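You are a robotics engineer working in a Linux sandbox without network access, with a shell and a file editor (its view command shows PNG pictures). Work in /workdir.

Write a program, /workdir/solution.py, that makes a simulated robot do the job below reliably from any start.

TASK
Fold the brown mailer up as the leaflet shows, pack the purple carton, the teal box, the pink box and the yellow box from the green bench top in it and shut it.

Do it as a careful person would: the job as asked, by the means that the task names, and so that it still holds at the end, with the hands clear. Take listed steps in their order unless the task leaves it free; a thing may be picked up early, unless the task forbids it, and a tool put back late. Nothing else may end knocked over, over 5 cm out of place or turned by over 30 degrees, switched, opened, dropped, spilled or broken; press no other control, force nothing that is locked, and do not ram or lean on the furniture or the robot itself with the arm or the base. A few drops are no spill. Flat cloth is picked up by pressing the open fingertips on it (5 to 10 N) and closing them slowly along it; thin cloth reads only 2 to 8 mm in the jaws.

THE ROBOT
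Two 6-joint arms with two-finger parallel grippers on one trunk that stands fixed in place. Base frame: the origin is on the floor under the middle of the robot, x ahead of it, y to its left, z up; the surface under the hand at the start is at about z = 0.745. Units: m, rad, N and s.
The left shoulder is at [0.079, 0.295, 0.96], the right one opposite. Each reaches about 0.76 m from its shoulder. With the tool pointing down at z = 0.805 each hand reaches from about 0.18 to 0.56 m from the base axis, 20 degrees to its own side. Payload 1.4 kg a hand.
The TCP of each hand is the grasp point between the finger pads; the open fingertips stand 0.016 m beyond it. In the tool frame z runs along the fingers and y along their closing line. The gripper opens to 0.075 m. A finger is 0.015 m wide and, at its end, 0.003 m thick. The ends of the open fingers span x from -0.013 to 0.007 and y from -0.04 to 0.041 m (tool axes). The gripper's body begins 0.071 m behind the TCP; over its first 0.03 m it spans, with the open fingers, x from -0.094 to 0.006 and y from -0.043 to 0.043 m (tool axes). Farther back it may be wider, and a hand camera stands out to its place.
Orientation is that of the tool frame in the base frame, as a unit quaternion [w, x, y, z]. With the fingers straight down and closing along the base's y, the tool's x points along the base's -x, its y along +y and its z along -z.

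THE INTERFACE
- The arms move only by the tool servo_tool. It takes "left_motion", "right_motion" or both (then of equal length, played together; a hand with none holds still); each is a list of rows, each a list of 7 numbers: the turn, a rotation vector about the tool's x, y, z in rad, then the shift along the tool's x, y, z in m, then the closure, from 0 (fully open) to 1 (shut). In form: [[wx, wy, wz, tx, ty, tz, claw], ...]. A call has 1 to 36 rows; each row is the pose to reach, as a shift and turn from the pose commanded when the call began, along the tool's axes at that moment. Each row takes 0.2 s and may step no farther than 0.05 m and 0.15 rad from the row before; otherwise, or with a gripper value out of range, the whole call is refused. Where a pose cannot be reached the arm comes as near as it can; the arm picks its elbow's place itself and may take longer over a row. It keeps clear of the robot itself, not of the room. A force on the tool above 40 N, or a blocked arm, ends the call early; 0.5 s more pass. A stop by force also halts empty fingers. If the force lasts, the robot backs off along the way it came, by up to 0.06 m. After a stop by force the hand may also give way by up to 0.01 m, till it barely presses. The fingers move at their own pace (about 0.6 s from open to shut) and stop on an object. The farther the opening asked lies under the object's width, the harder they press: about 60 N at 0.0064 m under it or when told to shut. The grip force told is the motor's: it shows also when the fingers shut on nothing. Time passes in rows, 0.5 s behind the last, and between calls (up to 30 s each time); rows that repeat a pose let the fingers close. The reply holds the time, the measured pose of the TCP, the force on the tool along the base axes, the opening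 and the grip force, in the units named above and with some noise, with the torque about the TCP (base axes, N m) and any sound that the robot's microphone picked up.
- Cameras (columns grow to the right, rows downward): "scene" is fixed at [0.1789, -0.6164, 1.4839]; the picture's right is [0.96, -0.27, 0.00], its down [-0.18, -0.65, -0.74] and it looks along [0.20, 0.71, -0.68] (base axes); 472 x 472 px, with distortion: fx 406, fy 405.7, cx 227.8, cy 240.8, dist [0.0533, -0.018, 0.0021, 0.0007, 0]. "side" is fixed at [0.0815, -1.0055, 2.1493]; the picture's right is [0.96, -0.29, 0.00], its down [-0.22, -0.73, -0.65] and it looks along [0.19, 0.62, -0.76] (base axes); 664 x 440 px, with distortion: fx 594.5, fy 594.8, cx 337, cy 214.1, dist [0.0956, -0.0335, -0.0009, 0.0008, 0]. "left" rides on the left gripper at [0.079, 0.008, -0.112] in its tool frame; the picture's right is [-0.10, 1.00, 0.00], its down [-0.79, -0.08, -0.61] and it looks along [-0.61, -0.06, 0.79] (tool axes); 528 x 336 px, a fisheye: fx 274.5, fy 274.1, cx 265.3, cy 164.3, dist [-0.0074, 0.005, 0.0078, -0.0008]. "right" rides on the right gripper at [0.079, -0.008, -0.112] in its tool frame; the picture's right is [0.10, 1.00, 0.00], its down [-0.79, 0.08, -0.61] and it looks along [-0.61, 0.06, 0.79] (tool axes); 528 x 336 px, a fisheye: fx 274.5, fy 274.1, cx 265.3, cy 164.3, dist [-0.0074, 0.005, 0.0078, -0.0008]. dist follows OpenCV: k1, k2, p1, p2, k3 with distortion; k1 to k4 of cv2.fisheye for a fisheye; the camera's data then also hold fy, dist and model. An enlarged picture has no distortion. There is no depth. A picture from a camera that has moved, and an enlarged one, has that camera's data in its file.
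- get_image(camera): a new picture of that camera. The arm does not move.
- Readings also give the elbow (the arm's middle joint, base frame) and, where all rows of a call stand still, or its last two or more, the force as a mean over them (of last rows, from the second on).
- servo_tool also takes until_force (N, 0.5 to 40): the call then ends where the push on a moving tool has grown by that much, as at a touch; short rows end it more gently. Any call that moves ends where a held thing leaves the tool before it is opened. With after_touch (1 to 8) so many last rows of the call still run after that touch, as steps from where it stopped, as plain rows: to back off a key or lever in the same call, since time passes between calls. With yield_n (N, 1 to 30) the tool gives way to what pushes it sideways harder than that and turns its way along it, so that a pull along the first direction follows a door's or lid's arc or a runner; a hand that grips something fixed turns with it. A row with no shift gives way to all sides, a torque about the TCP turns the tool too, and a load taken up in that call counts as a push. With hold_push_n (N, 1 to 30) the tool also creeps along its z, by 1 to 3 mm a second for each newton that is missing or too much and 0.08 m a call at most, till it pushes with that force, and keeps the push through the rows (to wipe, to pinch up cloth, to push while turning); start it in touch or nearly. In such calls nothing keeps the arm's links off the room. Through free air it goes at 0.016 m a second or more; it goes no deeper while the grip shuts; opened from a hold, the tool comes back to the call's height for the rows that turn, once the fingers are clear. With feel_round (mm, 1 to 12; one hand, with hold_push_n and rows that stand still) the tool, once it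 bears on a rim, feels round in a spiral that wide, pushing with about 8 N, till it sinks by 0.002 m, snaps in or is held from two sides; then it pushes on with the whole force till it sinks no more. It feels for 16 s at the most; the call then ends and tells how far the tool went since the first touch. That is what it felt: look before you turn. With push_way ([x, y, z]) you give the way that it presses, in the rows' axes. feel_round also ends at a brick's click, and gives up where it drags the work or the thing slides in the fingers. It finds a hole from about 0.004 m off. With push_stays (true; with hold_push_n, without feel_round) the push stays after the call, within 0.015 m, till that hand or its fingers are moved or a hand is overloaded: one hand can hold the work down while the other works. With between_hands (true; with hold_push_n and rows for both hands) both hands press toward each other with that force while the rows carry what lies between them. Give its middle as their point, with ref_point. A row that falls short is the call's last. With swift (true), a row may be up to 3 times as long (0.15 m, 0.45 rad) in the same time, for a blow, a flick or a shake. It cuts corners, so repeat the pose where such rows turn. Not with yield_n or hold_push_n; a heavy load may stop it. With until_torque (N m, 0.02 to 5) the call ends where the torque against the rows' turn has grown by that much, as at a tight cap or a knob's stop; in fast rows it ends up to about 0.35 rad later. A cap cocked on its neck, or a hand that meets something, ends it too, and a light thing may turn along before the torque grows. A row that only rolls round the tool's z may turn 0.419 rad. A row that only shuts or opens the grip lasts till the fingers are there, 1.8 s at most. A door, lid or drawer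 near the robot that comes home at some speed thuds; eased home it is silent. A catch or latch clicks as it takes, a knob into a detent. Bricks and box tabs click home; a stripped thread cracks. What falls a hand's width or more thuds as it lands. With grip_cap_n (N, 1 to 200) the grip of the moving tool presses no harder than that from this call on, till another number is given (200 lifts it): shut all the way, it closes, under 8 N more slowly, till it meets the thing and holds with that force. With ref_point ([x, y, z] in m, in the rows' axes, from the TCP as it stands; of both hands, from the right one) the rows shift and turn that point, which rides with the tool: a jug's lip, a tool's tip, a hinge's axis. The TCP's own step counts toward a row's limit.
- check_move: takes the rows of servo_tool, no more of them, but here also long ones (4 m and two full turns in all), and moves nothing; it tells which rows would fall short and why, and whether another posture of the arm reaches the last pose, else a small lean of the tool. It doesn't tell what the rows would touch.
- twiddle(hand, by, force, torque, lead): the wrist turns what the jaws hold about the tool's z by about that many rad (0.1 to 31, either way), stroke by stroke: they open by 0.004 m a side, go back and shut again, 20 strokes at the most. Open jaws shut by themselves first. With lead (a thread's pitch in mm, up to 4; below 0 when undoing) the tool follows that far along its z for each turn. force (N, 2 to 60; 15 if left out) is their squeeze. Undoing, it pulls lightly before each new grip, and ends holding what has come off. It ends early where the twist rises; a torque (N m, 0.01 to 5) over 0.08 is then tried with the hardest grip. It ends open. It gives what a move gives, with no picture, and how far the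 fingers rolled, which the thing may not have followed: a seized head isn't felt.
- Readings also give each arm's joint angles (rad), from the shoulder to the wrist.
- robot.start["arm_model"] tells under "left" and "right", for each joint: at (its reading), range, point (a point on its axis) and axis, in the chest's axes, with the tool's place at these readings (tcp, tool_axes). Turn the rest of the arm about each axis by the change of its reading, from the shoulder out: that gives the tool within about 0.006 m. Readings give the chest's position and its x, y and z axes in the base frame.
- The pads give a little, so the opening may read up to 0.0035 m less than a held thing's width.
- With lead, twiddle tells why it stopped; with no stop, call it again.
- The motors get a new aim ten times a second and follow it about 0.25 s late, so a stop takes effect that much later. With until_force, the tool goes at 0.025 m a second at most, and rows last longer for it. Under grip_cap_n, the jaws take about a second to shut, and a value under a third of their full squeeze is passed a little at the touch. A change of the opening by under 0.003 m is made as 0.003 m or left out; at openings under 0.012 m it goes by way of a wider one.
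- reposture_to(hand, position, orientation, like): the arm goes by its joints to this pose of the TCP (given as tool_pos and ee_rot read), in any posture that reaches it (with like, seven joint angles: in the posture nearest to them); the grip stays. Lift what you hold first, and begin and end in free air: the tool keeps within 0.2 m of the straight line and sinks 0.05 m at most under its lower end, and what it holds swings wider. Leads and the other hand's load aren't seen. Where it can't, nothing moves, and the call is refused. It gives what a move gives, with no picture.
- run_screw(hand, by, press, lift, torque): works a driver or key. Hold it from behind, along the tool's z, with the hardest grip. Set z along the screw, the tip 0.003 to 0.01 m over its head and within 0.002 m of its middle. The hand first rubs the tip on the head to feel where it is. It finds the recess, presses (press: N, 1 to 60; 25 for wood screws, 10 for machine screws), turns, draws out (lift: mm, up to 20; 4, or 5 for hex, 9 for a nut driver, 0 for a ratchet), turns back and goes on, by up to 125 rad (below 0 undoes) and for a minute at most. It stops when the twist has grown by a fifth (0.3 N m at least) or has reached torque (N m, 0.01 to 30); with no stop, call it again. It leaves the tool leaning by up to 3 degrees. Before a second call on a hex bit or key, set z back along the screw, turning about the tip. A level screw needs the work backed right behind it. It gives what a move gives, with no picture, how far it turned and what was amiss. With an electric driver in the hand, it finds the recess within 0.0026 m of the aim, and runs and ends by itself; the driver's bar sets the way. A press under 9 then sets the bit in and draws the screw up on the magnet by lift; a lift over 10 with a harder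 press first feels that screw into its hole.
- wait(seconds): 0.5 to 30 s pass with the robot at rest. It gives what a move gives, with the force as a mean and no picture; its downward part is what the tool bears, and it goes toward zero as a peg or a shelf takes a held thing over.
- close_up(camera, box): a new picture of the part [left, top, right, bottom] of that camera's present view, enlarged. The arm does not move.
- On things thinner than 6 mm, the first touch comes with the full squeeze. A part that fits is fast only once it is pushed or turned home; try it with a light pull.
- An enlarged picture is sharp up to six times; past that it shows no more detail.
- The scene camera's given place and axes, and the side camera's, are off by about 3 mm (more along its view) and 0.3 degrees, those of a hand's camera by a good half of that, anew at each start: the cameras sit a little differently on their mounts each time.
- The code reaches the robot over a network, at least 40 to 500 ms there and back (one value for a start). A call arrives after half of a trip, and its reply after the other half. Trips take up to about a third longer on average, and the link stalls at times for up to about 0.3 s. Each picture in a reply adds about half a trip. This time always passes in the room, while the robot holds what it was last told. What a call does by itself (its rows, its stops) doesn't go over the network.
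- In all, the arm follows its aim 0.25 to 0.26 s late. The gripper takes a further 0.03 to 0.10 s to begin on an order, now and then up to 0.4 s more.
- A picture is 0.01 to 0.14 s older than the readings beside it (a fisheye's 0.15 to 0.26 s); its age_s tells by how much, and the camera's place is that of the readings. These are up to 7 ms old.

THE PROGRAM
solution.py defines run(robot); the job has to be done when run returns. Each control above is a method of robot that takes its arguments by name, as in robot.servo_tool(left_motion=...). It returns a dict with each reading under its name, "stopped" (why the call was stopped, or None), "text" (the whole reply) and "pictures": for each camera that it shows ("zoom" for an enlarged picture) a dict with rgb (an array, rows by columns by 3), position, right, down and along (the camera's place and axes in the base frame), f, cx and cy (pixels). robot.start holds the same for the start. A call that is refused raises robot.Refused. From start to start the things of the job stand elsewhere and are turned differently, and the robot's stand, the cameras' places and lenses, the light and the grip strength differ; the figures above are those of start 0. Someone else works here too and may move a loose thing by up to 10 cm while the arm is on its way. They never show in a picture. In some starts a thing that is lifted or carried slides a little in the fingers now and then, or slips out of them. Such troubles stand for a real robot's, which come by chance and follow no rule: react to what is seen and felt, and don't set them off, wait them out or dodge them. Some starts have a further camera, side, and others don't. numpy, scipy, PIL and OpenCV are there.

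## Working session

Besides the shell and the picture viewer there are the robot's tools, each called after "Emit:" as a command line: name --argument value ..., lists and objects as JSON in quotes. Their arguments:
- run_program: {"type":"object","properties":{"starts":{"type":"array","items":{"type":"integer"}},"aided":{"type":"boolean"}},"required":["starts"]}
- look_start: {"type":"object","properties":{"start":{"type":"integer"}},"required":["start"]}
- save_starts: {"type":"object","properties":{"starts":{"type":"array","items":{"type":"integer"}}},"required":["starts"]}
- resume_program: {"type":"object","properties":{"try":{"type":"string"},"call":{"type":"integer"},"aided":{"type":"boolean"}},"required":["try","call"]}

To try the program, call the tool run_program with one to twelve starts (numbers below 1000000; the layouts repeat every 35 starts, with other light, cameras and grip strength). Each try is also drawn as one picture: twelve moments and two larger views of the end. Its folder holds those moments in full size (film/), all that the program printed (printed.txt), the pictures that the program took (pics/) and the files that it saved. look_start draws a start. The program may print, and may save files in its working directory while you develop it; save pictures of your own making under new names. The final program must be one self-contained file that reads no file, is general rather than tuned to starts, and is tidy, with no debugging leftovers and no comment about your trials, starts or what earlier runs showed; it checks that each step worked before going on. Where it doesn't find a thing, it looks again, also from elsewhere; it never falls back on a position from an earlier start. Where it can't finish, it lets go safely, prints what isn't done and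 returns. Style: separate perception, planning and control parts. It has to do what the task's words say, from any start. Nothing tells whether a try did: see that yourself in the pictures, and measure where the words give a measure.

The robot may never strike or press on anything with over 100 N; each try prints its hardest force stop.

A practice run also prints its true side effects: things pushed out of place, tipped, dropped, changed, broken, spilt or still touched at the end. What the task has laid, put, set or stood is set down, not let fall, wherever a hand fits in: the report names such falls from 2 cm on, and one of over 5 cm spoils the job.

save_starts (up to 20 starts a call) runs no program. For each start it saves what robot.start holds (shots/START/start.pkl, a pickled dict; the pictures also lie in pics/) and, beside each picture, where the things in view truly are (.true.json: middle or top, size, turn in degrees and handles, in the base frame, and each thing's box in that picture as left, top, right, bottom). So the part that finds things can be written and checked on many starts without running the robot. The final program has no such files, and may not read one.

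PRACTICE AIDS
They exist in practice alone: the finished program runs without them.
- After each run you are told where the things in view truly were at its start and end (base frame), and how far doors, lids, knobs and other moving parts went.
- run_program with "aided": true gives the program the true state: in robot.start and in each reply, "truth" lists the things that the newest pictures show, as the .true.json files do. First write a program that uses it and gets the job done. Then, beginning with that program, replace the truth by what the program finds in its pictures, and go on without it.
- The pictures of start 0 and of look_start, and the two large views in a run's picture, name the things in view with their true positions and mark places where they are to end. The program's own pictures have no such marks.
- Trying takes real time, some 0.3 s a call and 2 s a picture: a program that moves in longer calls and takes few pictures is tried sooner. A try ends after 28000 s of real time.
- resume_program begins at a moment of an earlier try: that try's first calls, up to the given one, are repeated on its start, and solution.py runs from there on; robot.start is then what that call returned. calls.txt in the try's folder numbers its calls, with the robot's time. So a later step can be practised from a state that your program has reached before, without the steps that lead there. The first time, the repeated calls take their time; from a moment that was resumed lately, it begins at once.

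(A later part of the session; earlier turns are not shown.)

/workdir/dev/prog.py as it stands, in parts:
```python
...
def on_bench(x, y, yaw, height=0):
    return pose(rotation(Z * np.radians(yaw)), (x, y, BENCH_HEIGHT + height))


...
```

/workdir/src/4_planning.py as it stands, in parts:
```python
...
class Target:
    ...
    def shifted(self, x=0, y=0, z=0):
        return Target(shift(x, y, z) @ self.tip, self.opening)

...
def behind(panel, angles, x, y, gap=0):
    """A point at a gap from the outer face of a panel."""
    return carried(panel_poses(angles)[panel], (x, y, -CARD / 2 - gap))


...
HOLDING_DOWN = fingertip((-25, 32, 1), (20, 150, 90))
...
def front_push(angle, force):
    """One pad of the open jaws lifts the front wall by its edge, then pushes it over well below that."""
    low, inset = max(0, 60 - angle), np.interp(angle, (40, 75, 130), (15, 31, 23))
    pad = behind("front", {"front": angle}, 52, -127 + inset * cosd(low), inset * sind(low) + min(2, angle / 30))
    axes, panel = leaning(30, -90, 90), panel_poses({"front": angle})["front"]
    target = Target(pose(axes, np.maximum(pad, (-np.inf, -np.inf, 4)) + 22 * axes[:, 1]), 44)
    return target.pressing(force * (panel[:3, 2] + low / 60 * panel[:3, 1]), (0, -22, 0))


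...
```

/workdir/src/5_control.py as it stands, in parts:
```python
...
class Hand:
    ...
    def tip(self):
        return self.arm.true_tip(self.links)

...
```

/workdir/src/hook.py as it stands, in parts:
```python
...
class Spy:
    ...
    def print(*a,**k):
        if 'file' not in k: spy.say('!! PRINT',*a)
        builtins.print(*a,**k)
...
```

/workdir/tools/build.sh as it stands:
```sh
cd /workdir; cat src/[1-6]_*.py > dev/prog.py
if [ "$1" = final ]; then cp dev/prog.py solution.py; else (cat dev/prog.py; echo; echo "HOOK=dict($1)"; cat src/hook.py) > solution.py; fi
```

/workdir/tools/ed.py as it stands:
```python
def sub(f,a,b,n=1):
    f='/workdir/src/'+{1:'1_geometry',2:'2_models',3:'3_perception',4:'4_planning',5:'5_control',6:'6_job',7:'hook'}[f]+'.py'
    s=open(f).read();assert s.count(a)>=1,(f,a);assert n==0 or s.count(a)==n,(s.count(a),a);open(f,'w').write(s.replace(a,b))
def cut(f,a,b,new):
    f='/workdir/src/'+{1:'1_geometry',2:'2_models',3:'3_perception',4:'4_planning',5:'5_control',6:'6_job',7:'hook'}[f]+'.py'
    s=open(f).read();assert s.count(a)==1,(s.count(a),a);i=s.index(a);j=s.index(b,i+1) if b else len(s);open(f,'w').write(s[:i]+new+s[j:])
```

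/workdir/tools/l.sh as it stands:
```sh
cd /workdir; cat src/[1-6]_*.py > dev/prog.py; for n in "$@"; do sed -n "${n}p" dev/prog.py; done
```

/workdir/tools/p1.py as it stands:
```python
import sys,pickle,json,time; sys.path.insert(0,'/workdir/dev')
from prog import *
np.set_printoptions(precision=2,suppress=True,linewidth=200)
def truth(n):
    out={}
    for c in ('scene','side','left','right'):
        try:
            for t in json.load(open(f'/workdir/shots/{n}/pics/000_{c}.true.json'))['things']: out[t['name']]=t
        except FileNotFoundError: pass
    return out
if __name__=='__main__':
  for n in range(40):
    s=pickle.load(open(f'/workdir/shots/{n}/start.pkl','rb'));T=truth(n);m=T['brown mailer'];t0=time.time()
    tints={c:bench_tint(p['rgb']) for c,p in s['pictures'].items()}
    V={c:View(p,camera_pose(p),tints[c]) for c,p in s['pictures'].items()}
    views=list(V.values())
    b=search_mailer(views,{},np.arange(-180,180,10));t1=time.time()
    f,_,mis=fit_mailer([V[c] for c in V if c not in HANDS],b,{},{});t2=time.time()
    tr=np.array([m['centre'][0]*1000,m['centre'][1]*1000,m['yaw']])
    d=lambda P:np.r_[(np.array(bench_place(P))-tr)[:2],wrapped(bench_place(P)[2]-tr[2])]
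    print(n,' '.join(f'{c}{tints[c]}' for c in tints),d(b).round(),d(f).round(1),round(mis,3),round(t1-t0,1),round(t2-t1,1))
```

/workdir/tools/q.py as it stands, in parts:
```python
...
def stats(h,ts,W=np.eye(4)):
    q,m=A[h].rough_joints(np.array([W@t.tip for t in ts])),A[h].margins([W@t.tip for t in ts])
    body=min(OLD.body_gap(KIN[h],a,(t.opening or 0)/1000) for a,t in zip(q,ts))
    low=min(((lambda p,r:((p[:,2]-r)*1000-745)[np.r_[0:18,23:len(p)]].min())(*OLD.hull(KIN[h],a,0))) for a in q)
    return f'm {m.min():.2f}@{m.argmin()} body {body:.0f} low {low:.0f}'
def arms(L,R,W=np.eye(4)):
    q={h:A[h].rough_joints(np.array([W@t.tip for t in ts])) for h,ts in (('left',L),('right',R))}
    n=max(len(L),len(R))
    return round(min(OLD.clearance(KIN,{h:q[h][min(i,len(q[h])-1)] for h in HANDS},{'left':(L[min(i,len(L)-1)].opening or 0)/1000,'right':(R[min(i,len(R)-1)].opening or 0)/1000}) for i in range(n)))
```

```bash
cd /workdir; sed -n 361,700p src/6_job.py; cat tools/q.py; cat tools/lg.sh
```

```text
        self.move(left=[spanning_front(20, span + 1, 16).opened(WIDEST), spanning_front(20, WIDEST, 2),
                        spanning_front(20, WIDEST, height=10), spanning_front(13, WIDEST, height=25),
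                        spanning_front(0, WIDEST, height=70)], spin=23, speed=80, grip=200)
        self.angles["front"] = 12

    def push_front_wall(self):
        """The left hand holds the base down while the right pushes the wall well past upright."""
        start = min(self.angles["front"], 60)

        def target_at(angle, extra):
            force = np.interp(angle, (30, 55, 75, 143), (3.5, 3.5, 5.5, 6.5)) + extra
            return front_push(angle, force * np.clip((angle - start) / (10 + .8 * start), 0, 1))

        def holder(push):
            return HOLDING_DOWN.pressing(-.7 * push.force * (1, 1, 0) - 14 * Z)

        ready = front_push(start, 0).shifted(y=-16)
        self.move(left=[HOLDING_DOWN.shifted(z=90), HOLDING_DOWN.shifted(z=24)], right=[resting("right").moved(inverse(self.place))])
        self.move(left=[HOLDING_DOWN.shifted(z=7), HOLDING_DOWN, HOLDING_DOWN.pressing(-3 * Z), holder(ready)], speed=40, hold=1)
        self.move(right=[ready.shifted(z=85), ready.shifted(z=22)])
        self.move(right=[ready], speed=50, hold=1)
        self.move(right=[front_push(start, 0).shifted(y=-3)], speed=50)
        extra = self.push_over("right", target_at, [start, *[a for a in (40, 65, 85, 105, 125, 143) if a > start + 10]], holder)
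        self.rig.wait(12)
        path = [front_push(angle, max(0, (6.5 + extra) * (angle - 88) / 55)) for angle in (135, 125, 115, 105, 95, 85, 75)]
        self.move(right=path, left=[holder(target) for target in path], speed=40, hold=1)
        self.move(right=[path[-1].backed(70), resting("right").moved(inverse(self.place))])
        self.move(left=[HOLDING_DOWN.pressing(-2 * Z), HOLDING_DOWN.shifted(z=15), HOLDING_DOWN.shifted(z=110)], speed=120)
        self.angles["front"] = 82

    def raise_back_wall(self):
        unsure = {"front": (45, 110), "back": (-3, 100)}

        def attempt():
            self.turn_back_wall()
            self.look(HANDS, unsure)

        self.until(lambda: self.angles["back"] > 52, attempt, "the back wall does not stand", 3, unsure)

    def turn_back_wall(self):
        """The right hand props the blank up, and the left takes the back wall and turns it over."""
        start, front = self.bench.for_back, self.angles["front"]
        self.rig.move(left=[resting("left")])
        self.grasp("right", front_hold(front), 40, (1, 5), 55)
        self.rig.move(start, right=[front_hold(front).shifted(z=3)], speed=80)
        self.rig.move(propped(start, 24), right=[front_hold(front - 5.5)], speed=100, spin=29, hold=1)
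        try:
            self.rig.move(propped(start, 24), left=[back_hold(0, 20, -185, 95).opened(60), back_hold(0).opened(60)], hold=1)
            self.shut("left", (1, 8))
        except Failed:
            self.release("left", 60)
            self.rig.move(start, right=[front_hold(front)], speed=100, spin=29)
            self.place = start
            raise
        self.release("right", 40, 35)
        self.rig.move(left=[back_turn(start, angle) for angle in np.linspace(0, 138, 19)[1:]], speed=80, spin=29, hold=1)
        self.rig.wait(15)
        self.place = on_bench(420, start[1, 3], -88)
        self.move(left=[back_hold(angle).pressing(-(1 + (angle - 85) / 27) * Z) for angle in (125, 110, 95, 85)],
                  spin=23, hold=1)
        self.release("left", 30, 60)
        self.angles["back"] = 68

    # ---- The ears and side walls -----------------------------------------------------

    def fold_ears(self):
        for hand in HANDS:
            ears = [f"{hand} front ear", f"{hand} back ear"]
            unsure = {"front": (45, 110), "back": (40, 100), **dict.fromkeys(ears, (-20, 130))}

            def attempt():
                self.hold_front_wall(OTHER[hand])
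                self.look([hand], {"back": (40, 100)})
                for wall, ear in zip(("front", "back"), ears):
                    if self.angles[ear] < 60:
                        self.fold_ear(hand, wall)
                self.rig.move(**{hand: [resting(hand)]})
                self.release(OTHER[hand])
                self.look(HANDS, unsure)

            self.until(lambda: min(self.angles[ear] for ear in ears) >= 60, attempt, f"a {hand} ear stands out", 4, unsure)

    def hold_front_wall(self, hand):
        [[taken], [upright]] = [for_hand(hand, [handle(angle)])[hand] for angle in (self.angles["front"], 90)]
        self.rig.move(**{hand: [resting(hand)]}, speed=220)
        self.grasp(hand, taken, 40, (1, 5), 85)
        self.bring(hand, upright, self.bench.for_folding, 14)
        self.angles["front"] = 90
        return upright

    def fold_ear(self, hand, wall):
        ear, wall_angle, top = f"{hand} {wall} ear", self.angles[wall], 148
        start = max(0, self.angles[ear])
        ready, leaving = ear_push(wall, wall_angle, start, 0, 14), ear_push(wall, wall_angle, 55, 0)
        self.move(**for_hand(hand, [ready.shifted(70, -15, 55), ready.shifted(50, 0, 10), ready]), hold=1)
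        self.move(**for_hand(hand, [ear_push(wall, wall_angle, angle) for angle in np.linspace(start, top, 15)]), speed=60)
        self.rig.wait(12 if wall == "back" else 2)
        self.move(**for_hand(hand, [ear_push(wall, wall_angle, angle, max(0, (angle - 80) / (top - 80)))
                                    for angle in np.linspace(top, 55, 7)[1:]]), speed=50)
        self.move(**for_hand(hand, [leaving.shifted(50, 0, 10), leaving.shifted(70, -15, 55)]))
        self.angles[ear] = 82

    def roll_sides(self):
        for hand in ("right", "left"):
            unsure = {f"{hand} outer": (-3, 95), f"{hand} top": (-3, 100), f"{hand} inner": (-3, 110),
                      "front": (45, 100), "back": (40, 100)}

            def attempt():
                if hand == "left":
                    hold = last_hold = self.hold_right_wall(self.bench.for_left_side)
                else:
                    if self.angles["right outer"] < 15:
                        self.crease_right_side()
                    hold, last_hold = self.hold_back_ear()
                self.roll_side(hand, hold, last_hold)
                self.release(OTHER[hand])
                self.look(HANDS, unsure)

            self.until(lambda: self.angles[f"{hand} inner"] > 75 and self.angles[f"{hand} outer"] > 80, attempt,
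                       f"the {hand} side wall is not locked", 3, unsure)

    def crease_right_side(self):
        """Bends the right side up, so that a finger gets under it while the mailer lies flat."""
        hold = self.hold_front_wall("left")
        self.look(["right"], {"back": (40, 100)})
        self.get_under("right", hold)
        self.move(right=[side_raise(outer) for outer in (30, 45, 60, 70, 70, 55, 40, 20)], speed=80)
        self.move(right=[side_approach(275, 30), side_approach(275, 90)])
        self.release("left")
        self.angles.update({"right outer": 33, "right top": 12, "right inner": 12})
        self.look(HANDS, {"right outer": (-3, 60), "back": (40, 100)})
        if self.angles["right outer"] < 15:
            raise Failed("the right side has not come up")

    def hold_back_ear(self):
        """The left hand holds the back wall by its ear. Returns that hold and the one that pulls it upright."""
        self.rig.move(left=[resting("left")], speed=220)
        self.grasp("left", ear_hold(self.angles["back"], self.angles["left back ear"]).mirrored(), 40, (1, 5))
        leaning_back, upright = [ear_hold(back, 95).mirrored() for back in (74, 90)]
        self.bring("left", leaning_back, self.bench.for_folding, 4)
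        self.angles.update({"back": 74, "left back ear": 92})
        self.look(["right"], {"back": (55, 100)})
        return leaning_back, upright

    def hold_right_wall(self, place):
        self.rig.move(right=[resting("right")], speed=220)
        self.grasp("right", side_hold(45), 34, (6.5, 12), 80)
        hold = Target(inverse(self.place) @ self.hands["right"].tip, 0)
        self.bring("right", hold, place, 8)
        self.look(["left"])
        return hold

    def get_under(self, hand, hold):
        """Puts the fingers under a side; if that lies flat, the holding hand tips the mailer for it."""
        far_edge = -240 if hand == "right" else 99
        tilt = np.sign(far_edge) * np.degrees(56 / (242 + abs(far_edge))) * (self.angles[f"{hand} outer"] < 15)
        self.move(**{OTHER[hand]: [hold, hold.moved(turn_about(far_edge * X, Y, tilt))]},
                  **for_hand(hand, [side_approach(275, 90), side_approach(275, 14)]))
        self.move(**for_hand(hand, [side_approach(215, 14)]), speed=80, hold=1)
        self.move(**{OTHER[hand]: [hold, hold.pressing(-9 * Z)]}, **for_hand(hand, [side_raise(18)]), speed=50, hold=1)

    def roll_side(self, hand, hold, last_hold):
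        """Raises a side, rolls it over the ears and presses its tabs home."""
        self.get_under(hand, hold)
        self.move(**{OTHER[hand]: [hold.toward(last_hold, share).pressing(-9 * Z) for share in (0, 0, .5, 1)]},
                  **for_hand(hand, [side_raise(outer) for outer in range(30, 91, 15)]), speed=60, hold=1)
        self.move(**for_hand(hand, [side_roll(90, curl, np.interp(curl, (48, 90, 120, 165), (30, 42, 42, 20)))
                                    for curl in (60, 75, 90, 105, 120, 135, 145, 155, 165)]), speed=60, hold=1)
        self.move(**for_hand(hand, [side_hold(38, 14)]), hold=4, grip=200)
        if not 6.5 < self.hands[hand].width < 14:
            raise Failed(f"the {hand} side wall is not between the fingers")
        for height, grip in ((38, 15), (28, 15), (18, 13), (8, 10)):
            self.move(**for_hand(hand, [side_hold(height, 14).pressing(-1.6 * grip * Z)]), speed=12, hold=2, grip=grip)
            if "click" in self.rig.heard:
                break
        self.move(**for_hand(hand, [side_hold(height + 4, 14)]), grip=200)
        self.release(hand, 24, 110)
        self.angles.update({f"{hand} outer": 90, f"{hand} top": 85, f"{hand} inner": 95, f"{hand} front ear": 90,
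                            f"{hand} back ear": 90, "front": 88, "back": 88})

    # ---- Packing ---------------------------------------------------------------------

    def pack(self):
        if apart(self.place, self.bench.for_folding)[0] > 20 or apart(self.place, self.bench.for_folding)[1] > 10:
            self.hold_right_wall(self.bench.for_folding)
            self.release("right")
        for name in PACKING:
            box = self.boxes[name]
            self.until(lambda: box.packed, lambda: self.pack_box(box), f"the {name} is not in the mailer", 5)
        self.rig.move(left=[resting("left")], speed=220)

    def pack_box(self, box):
        arm, others = self.hands["left"].arm, self.others(box)
        choices = [(arm.margins([box.place @ grasp])[0], index) for index, grasp in enumerate(packing_grasps(box))
                   if can_take(arm, [box.place], grasp, self.bench, others, .06)[0]]
        if not choices:
            return self.park(box)
        if max(choices)[1]:
            box.place = box.place @ turn_about(np.zeros(3), Z, 180)
        grasp = packing_grasps(box)[0]
        if not self.hover("left", box, grasp):
            return None
        self.look(["right"])
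        self.rig.move(right=[resting("right")], speed=220)
        held = Target(self.pick("left", box, grasp, grasp, box.size[1]))
        goal, start = held.moved(self.place @ packed_pose(box)), self.hands["left"].aim
        above = goal.backed(85)
        beside = above.shifted(*self.place[:3, :3] @ (-165 - PACKING[box.name][0], 0, 0))
        try:
            low = carrying_height(box, beside.tip, others)
            self.rig.move(left=[start.shifted(z=low), beside.shifted(z=start.tip[2, 3] + low + 5 - beside.tip[2, 3]),
                                beside, above], speed=130, hold=1, carrying=True)
            self.rig.move(left=[goal.backed(32)], speed=70, hold=1, carrying=True)
            self.rig.settle("left")
            self.set_down("left", goal, 9)
        except Slipped:
            self.carrier = None
            print(f"The {box.name} has slipped.")
        box.packed = self.shows_inside(box, above)
        if not box.packed:
            self.let_go()
            self.find(box)
        return None

    def shows_inside(self, box, above):
        self.rig.move(left=[above.opened(WIDEST).shifted(z=25)], hold=1)
        point = search_box([self.eyes.whole("left")], box, self.place[:2, 3], 40)
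        self.rig.move(left=[above.shifted(*self.place[:3, :3] @ (-200, 0, 25))], speed=200)
        return point is not None and (np.abs(carried(inverse(self.place), point)[:2]) < (85, 55)).all()

    # ---- The lid ---------------------------------------------------------------------

    def shut_lid(self):
        unsure = {"lid": (-10, 95), "tuck": (-5, 150), "left wing": (-5, 140), "right wing": (-5, 140)}

        def attempt():
            self.look(HANDS, unsure)
            self.hold_right_wall(self.bench.for_folding)
            self.fold_wing("left")
            self.release("right")
            self.rig.move(left=[self.hands["left"].aim.pressing(-6 * Z)], hold=1)
            self.angles["left wing"] = 172
            self.look(["right"], {"lid": (-12, 12)})
            self.fold_tuck()
            self.fold_wing("right")
            self.leave_wing("right")
            self.angles["right wing"] = 93
            self.look(["right"], {"lid": (-12, 12), "tuck": (-5, 110), "right wing": (-5, 140)})
            self.close_lid()
            self.look(HANDS, {"lid": (-10, 95)})

        self.until(lambda: self.angles["lid"] > 85, attempt, "the lid is not shut", 1)

    def fold_wing(self, hand):
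        """Folds a wing flat against the lid, and ends pinching both."""
        ready = wing_push(0, 0, 14).opened(0)
        self.rig.move(**{hand: [resting(hand).opened(0)]}, speed=220)
        self.move(**for_hand(hand, [ready.backed(50), ready]))
        self.move(**for_hand(hand, [wing_push(angle) for angle in range(0, 151, 15)]), speed=60, hold=1)
        self.move(**for_hand(hand, [WING_PINCH]), hold=3, grip=200)
        if not 4 < self.hands[hand].width < 8:
            raise Failed(f"the {hand} wing is not folded")

    def leave_wing(self, hand, frame=np.eye(4), lever=40):
        path = [wing_push(angle, max(0, (angle - 97) / 53), lever=lever).moved(frame) for angle in range(165, 70, -15)]
        self.move(**for_hand(hand, path), speed=50)
        self.rig.move(**{hand: [self.hands[hand].aim.backed(70), resting(hand)]})

    def fold_tuck(self):
        pinch = self.aim("left").relaxed()

        def target_at(angle, extra):
            return tuck_push(angle, np.interp(angle, (0, 30, 90, 130), (0, 2.6, 3.8, 4.6)) + extra)

        def holder(push):
            return pinch.pressing(-.5 * push.force * (1, 1, 0) - 6 * Z)

        ready = tuck_push(0, 0, 12)
        self.move(right=[ready.shifted(x=140), ready])
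        self.push_over("right", target_at, [0, 45, 90, 125], holder)
        path = [tuck_push(angle, max(0, (angle - 68) / 13)) for angle in range(115, 45, -13)]
        self.move(right=path, left=[holder(target) for target in path], speed=50)
        self.move(right=[path[-1].shifted(z=15), path[-1].shifted(x=170, z=15)])
        self.angles["tuck"] = 63

    def close_lid(self):
        """The left hand tips the lid; the right squeezes the tuck in, guides it home and presses."""
        pinch, tipped = self.aim("left").relaxed(), 42
        self.move(left=[pinch.moved(lid_turn(angle)).pressing(-6 * Z) for angle in np.linspace(6, tipped, 6)],
                  speed=50, spin=17, hold=1)

        def tuck_jaws(angle, force, gap=0):
            push = force * inward("tuck", {**WALLS_UP, "lid": tipped, "tuck": angle})
            return lid_jaws(on_lid("tuck", tipped, angle, 44, gap), 7, np.interp(angle, (80, 105), (68, 58)), force=push)

        start = min(self.angles["tuck"], 75)
        ready = tuck_jaws(start, 0, 22)
        self.move(right=[ready.shifted(170, 0, 30), ready])
        self.move(right=[tuck_jaws(start, 0, 2), tuck_jaws(80, 1.2), tuck_jaws(92, 2.2), tuck_jaws(105, 3)], speed=50, hold=1)
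        self.move(right=[tuck_jaws(105, 0).pressing(-3 * Z).opened(36)], hold=5, grip=14)
        span = max(self.hands["right"].width, 40)
        self.leave_wing("left", lid_turn(tipped), 26)
        reach = span / 2 / sind(32.5)
        self.move(right=[lid_jaws(on_lid("tuck", lid, 115, reach), lid - 32.5, span, force=-2.5 * Z).opened(36)
                         for lid in (46, 52, 58, 66, 69)], speed=40, spin=17, hold=1)

        def pressing(lid, slope, opening, force, gap=0):
            return lid_jaws(on_lid("lid", lid, 90, reach, gap), slope, min(opening, WIDEST), True, -force * Z)

        self.move(right=[pressing(70, 28, span + 4, 3), pressing(71, 20, span + 10, 3), pressing(72, 8, span + 18, 3),
                         pressing(73, 0, WIDEST, 3)], speed=40, spin=17, hold=1, grip=200)
        self.move(right=[pressing(lid, 0, WIDEST, force) for lid, force in ((80, 3), (90, 5), (90, 14))],
                  speed=40, spin=17, hold=2)
        self.move(right=[pressing(90, 0, WIDEST, 0, gap) for gap in (0, 15, 120)])
        self.angles.update({"lid": 90, "tuck": 90, "left wing": 92, "right wing": 92})


def run(robot):
    job = Job(robot)
    steps = job.steps()
    for index, (_, step) in enumerate(steps):
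        try:
            step()
        except (Failed, robot.Refused) as failure:
            print(f"Stopped: {failure}. Not done: {'; '.join(name for name, _ in steps[index:])}.")
            try:
                job.let_go()
            except (Failed, robot.Refused) as further:
                print(f"The hands could not be taken clear: {further}.")
            return
    print("The mailer is folded, packed and shut.")
import sys,pickle; sys.path.insert(0,'/workdir/dev')
from prog import *
import prog
np.set_printoptions(precision=2,suppress=True,linewidth=200)
S=pickle.load(open('/workdir/shots/0/start.pkl','rb'));A={h:Arm(h,S) for h in HANDS}
def show(h,W,ts):
    q,m=A[h].rough_joints(np.array([W@t.tip for t in ts])),A[h].margins([W@t.tip for t in ts])
    for t,a,b in zip(ts,q,m): print((W@t.tip)[:3,3].round(),a,round(b,2))
import rig as OLD
from arm import Kin
KIN={h:Kin(S['arm_model'][h]) for h in HANDS}
def stats(h,ts,W=np.eye(4)):
    q,m=A[h].rough_joints(np.array([W@t.tip for t in ts])),A[h].margins([W@t.tip for t in ts])
    body=min(OLD.body_gap(KIN[h],a,(t.opening or 0)/1000) for a,t in zip(q,ts))
    low=min(((lambda p,r:((p[:,2]-r)*1000-745)[np.r_[0:18,23:len(p)]].min())(*OLD.hull(KIN[h],a,0))) for a in q)
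    return f'm {m.min():.2f}@{m.argmin()} body {body:.0f} low {low:.0f}'
def arms(L,R,W=np.eye(4)):
    q={h:A[h].rough_joints(np.array([W@t.tip for t in ts])) for h,ts in (('left',L),('right',R))}
    n=max(len(L),len(R))
    return round(min(OLD.clearance(KIN,{h:q[h][min(i,len(q[h])-1)] for h in HANDS},{'left':(L[min(i,len(L)-1)].opening or 0)/1000,'right':(R[min(i,len(R)-1)].opening or 0)/1000}) for i in range(n)))
# lg.sh run from to [grep -v pattern]
awk -v a=$2 -v b=$3 '{n=substr($1,2)+0} n>=a&&n<=b' /workdir/runs/$1/log.txt | grep -v -E " (CAM|ARM) |${4:-zzzz}" | cut -c1-${W:-190}
```

```bash
cd /workdir; cat > /tmp/e.py <<'EOF'
import sys; sys.path.insert(0,'tools')
from ed import *
sub(4,"np.maximum(pad, (-np.inf, -np.inf, 4)) + 22 * axes[:, 1]), 44)","np.maximum(pad, (-np.inf, -np.inf, 4)) - 22 * axes[:, 1]), 44)")
sub(4,"panel[:3, 1]), (0, -22, 0))","panel[:3, 1]), (0, 22, 0))")
EOF
python3 /tmp/e.py; sh tools/l.sh; cat > /tmp/t.py <<'EOF'
import sys; sys.path.insert(0,'tools')
from q import *
for W in [(365,7,-48),(390,40,-36),(365,7,-36),(390,45,-48),(372,7,-42),(385,40,-42)]:
    Wm=on_bench(*W)
    ts=[front_push(a,0) for a in (12,30,50,70,90,110,130,143)]
    ts=[ts[0].shifted(y=-16),ts[0].shifted(y=-16,z=85)]+ts
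    print(W,stats('right',ts,Wm),arms([HOLDING_DOWN],ts,Wm))
for a in (12,30,50,70,90,110,130,143):
    t=front_push(a,4); print(a,t.tip[:3,3].round(),(t.tip[:3,3]+22*t.tip[:3,1]).round(),(t.tip[:3,3]-22*t.tip[:3,1]).round(),t.force,t.torque, behind('front',{'front':a},52,-127).round())
print(t.tip)
EOF
python3 /tmp/t.py
```

```text
(365, 7, -48) m 0.34@0 body 11 low 65 47
(390, 40, -36) m 0.24@0 body 62 low 65 47
(365, 7, -36) m 0.20@0 body 37 low 65 47
(390, 45, -48) m 0.53@0 body 36 low 65 47
(372, 7, -42) m 0.36@0 body 30 low 65 47
(385, 40, -42) m 0.41@0 body 43 low 65 47
12 [ 52. -99.  15.] [  52. -118.    4.] [ 52. -80.  26.] [0.     3.9617 3.2473] [-18.2899  -0.       0.    ] [  52. -126.   14.]
30 [ 52. -93.  31.] [  52. -112.   20.] [ 52. -73.  42.] [0.     3.7321 2.4641] [-5.8949 -0.      0.    ] [  52. -119.   34.]
50 [ 52. -76.  46.] [ 52. -95.  35.] [ 52. -57.  57.] [0.     3.4927 2.0605] [-0.8372 -0.      0.    ] [  52. -104.   53.]
70 [ 52. -57.  48.] [ 52. -76.  37.] [ 52. -38.  59.] [0.     3.7588 1.3681] [15.281 -0.     0.   ] [ 52. -84.  65.]
90 [ 52. -43.  52.] [ 52. -62.  41.] [ 52. -24.  63.] [0. 4. 0.] [44. -0.  0.] [ 52. -60.  69.]
110 [ 52. -29.  53.] [ 52. -48.  42.] [ 52. -10.  64.] [ 0.      3.7588 -1.3681] [67.4119  0.      0.    ] [ 52. -37.  66.]
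130 [ 52. -14.  49.] [ 52. -33.  38.] [52.  5. 60.] [ 0.      3.0642 -2.5712] [82.693  0.     0.   ] [ 52. -16.  54.]
143 [52. -6. 42.] [ 52. -25.  31.] [52. 13. 53.] [ 0.      2.4073 -3.1945] [87.3441  0.      0.    ] [52. -6. 43.]
[[ 1.     0.    -0.    52.   ]
 [ 0.    -0.866  0.5   -6.055]
 [ 0.    -0.5   -0.866 42.197]
 [ 0.     0.     0.     1.   ]]
```

```bash
cd /workdir; sh tools/l.sh; timeout 300 python3 -u tools/dry2.py 24 9 1 2>&1 | tail -20; sh tools/build.sh "fix=1"
```

```text
24 [54, 112, 110, 60, 132, 126, 123, 112] 264 [280. 770. 680.] piLyeLpuRpuLteRteL [330 440  15] [580 440  15] [ 420  440 -165] [ 500  440 -165] puLpiLteLyeL 
9 [54, 117, 125, 60, 132, 126, 142, 112] 276 [280. 770. 510.] piLyeLpuRpuLteRteL [330 380  15] [ 580  380 -165] [420 380  15] [500 380  15] puLpiLteLyeL 
1 [53, 112, 109, 60, 132, 126, 127, 112] 264 [185. 675. 665.] yeLpiLteRteLpuRpuL [ 280  440 -120] [ 530  440 -165] [ 450  440 -165] [ 370  440 -165] puLpiLteLyeL 
('near left j5', 'turn_back_wall:1711/attempt:1698') 2 [(0.18, 1), (0.18, 24)]
('near left j5', 'shut:1395/turn_back_wall:1712') 2 [(0.18, 1), (0.18, 24)]
('near right j4', 'release:1402/turn_back_wall:1718') 3 [(0.09, 1), (0.09, 24), (0.11, 9)]
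('near left j5', 'turn_back_wall:1719/attempt:1698') 2 [(0.19, 1), (0.19, 24)]
('low left', 'turn_back_wall:1719/attempt:1698') 3 [(-13.93, 9), (-10.61, 1), (-10.59, 24)]
('low left', 'turn_back_wall:1722/attempt:1698') 3 [(-8.34, 9), (-5.49, 1), (-5.47, 24)]
('near right j4', 'close_lid:1977/attempt:1912') 3 [(0.17, 1), (0.17, 9), (0.17, 24)]
('near right j4', 'attempt:1913/shut_lid:1915') 3 [(0.18, 1), (0.18, 9), (0.18, 24)]
('near right j6', 'turn_back_wall:1709/attempt:1698') 1 [(0.11, 9)]
('near right j6', 'release:1402/turn_back_wall:1718') 1 [(0.08, 9)]
```

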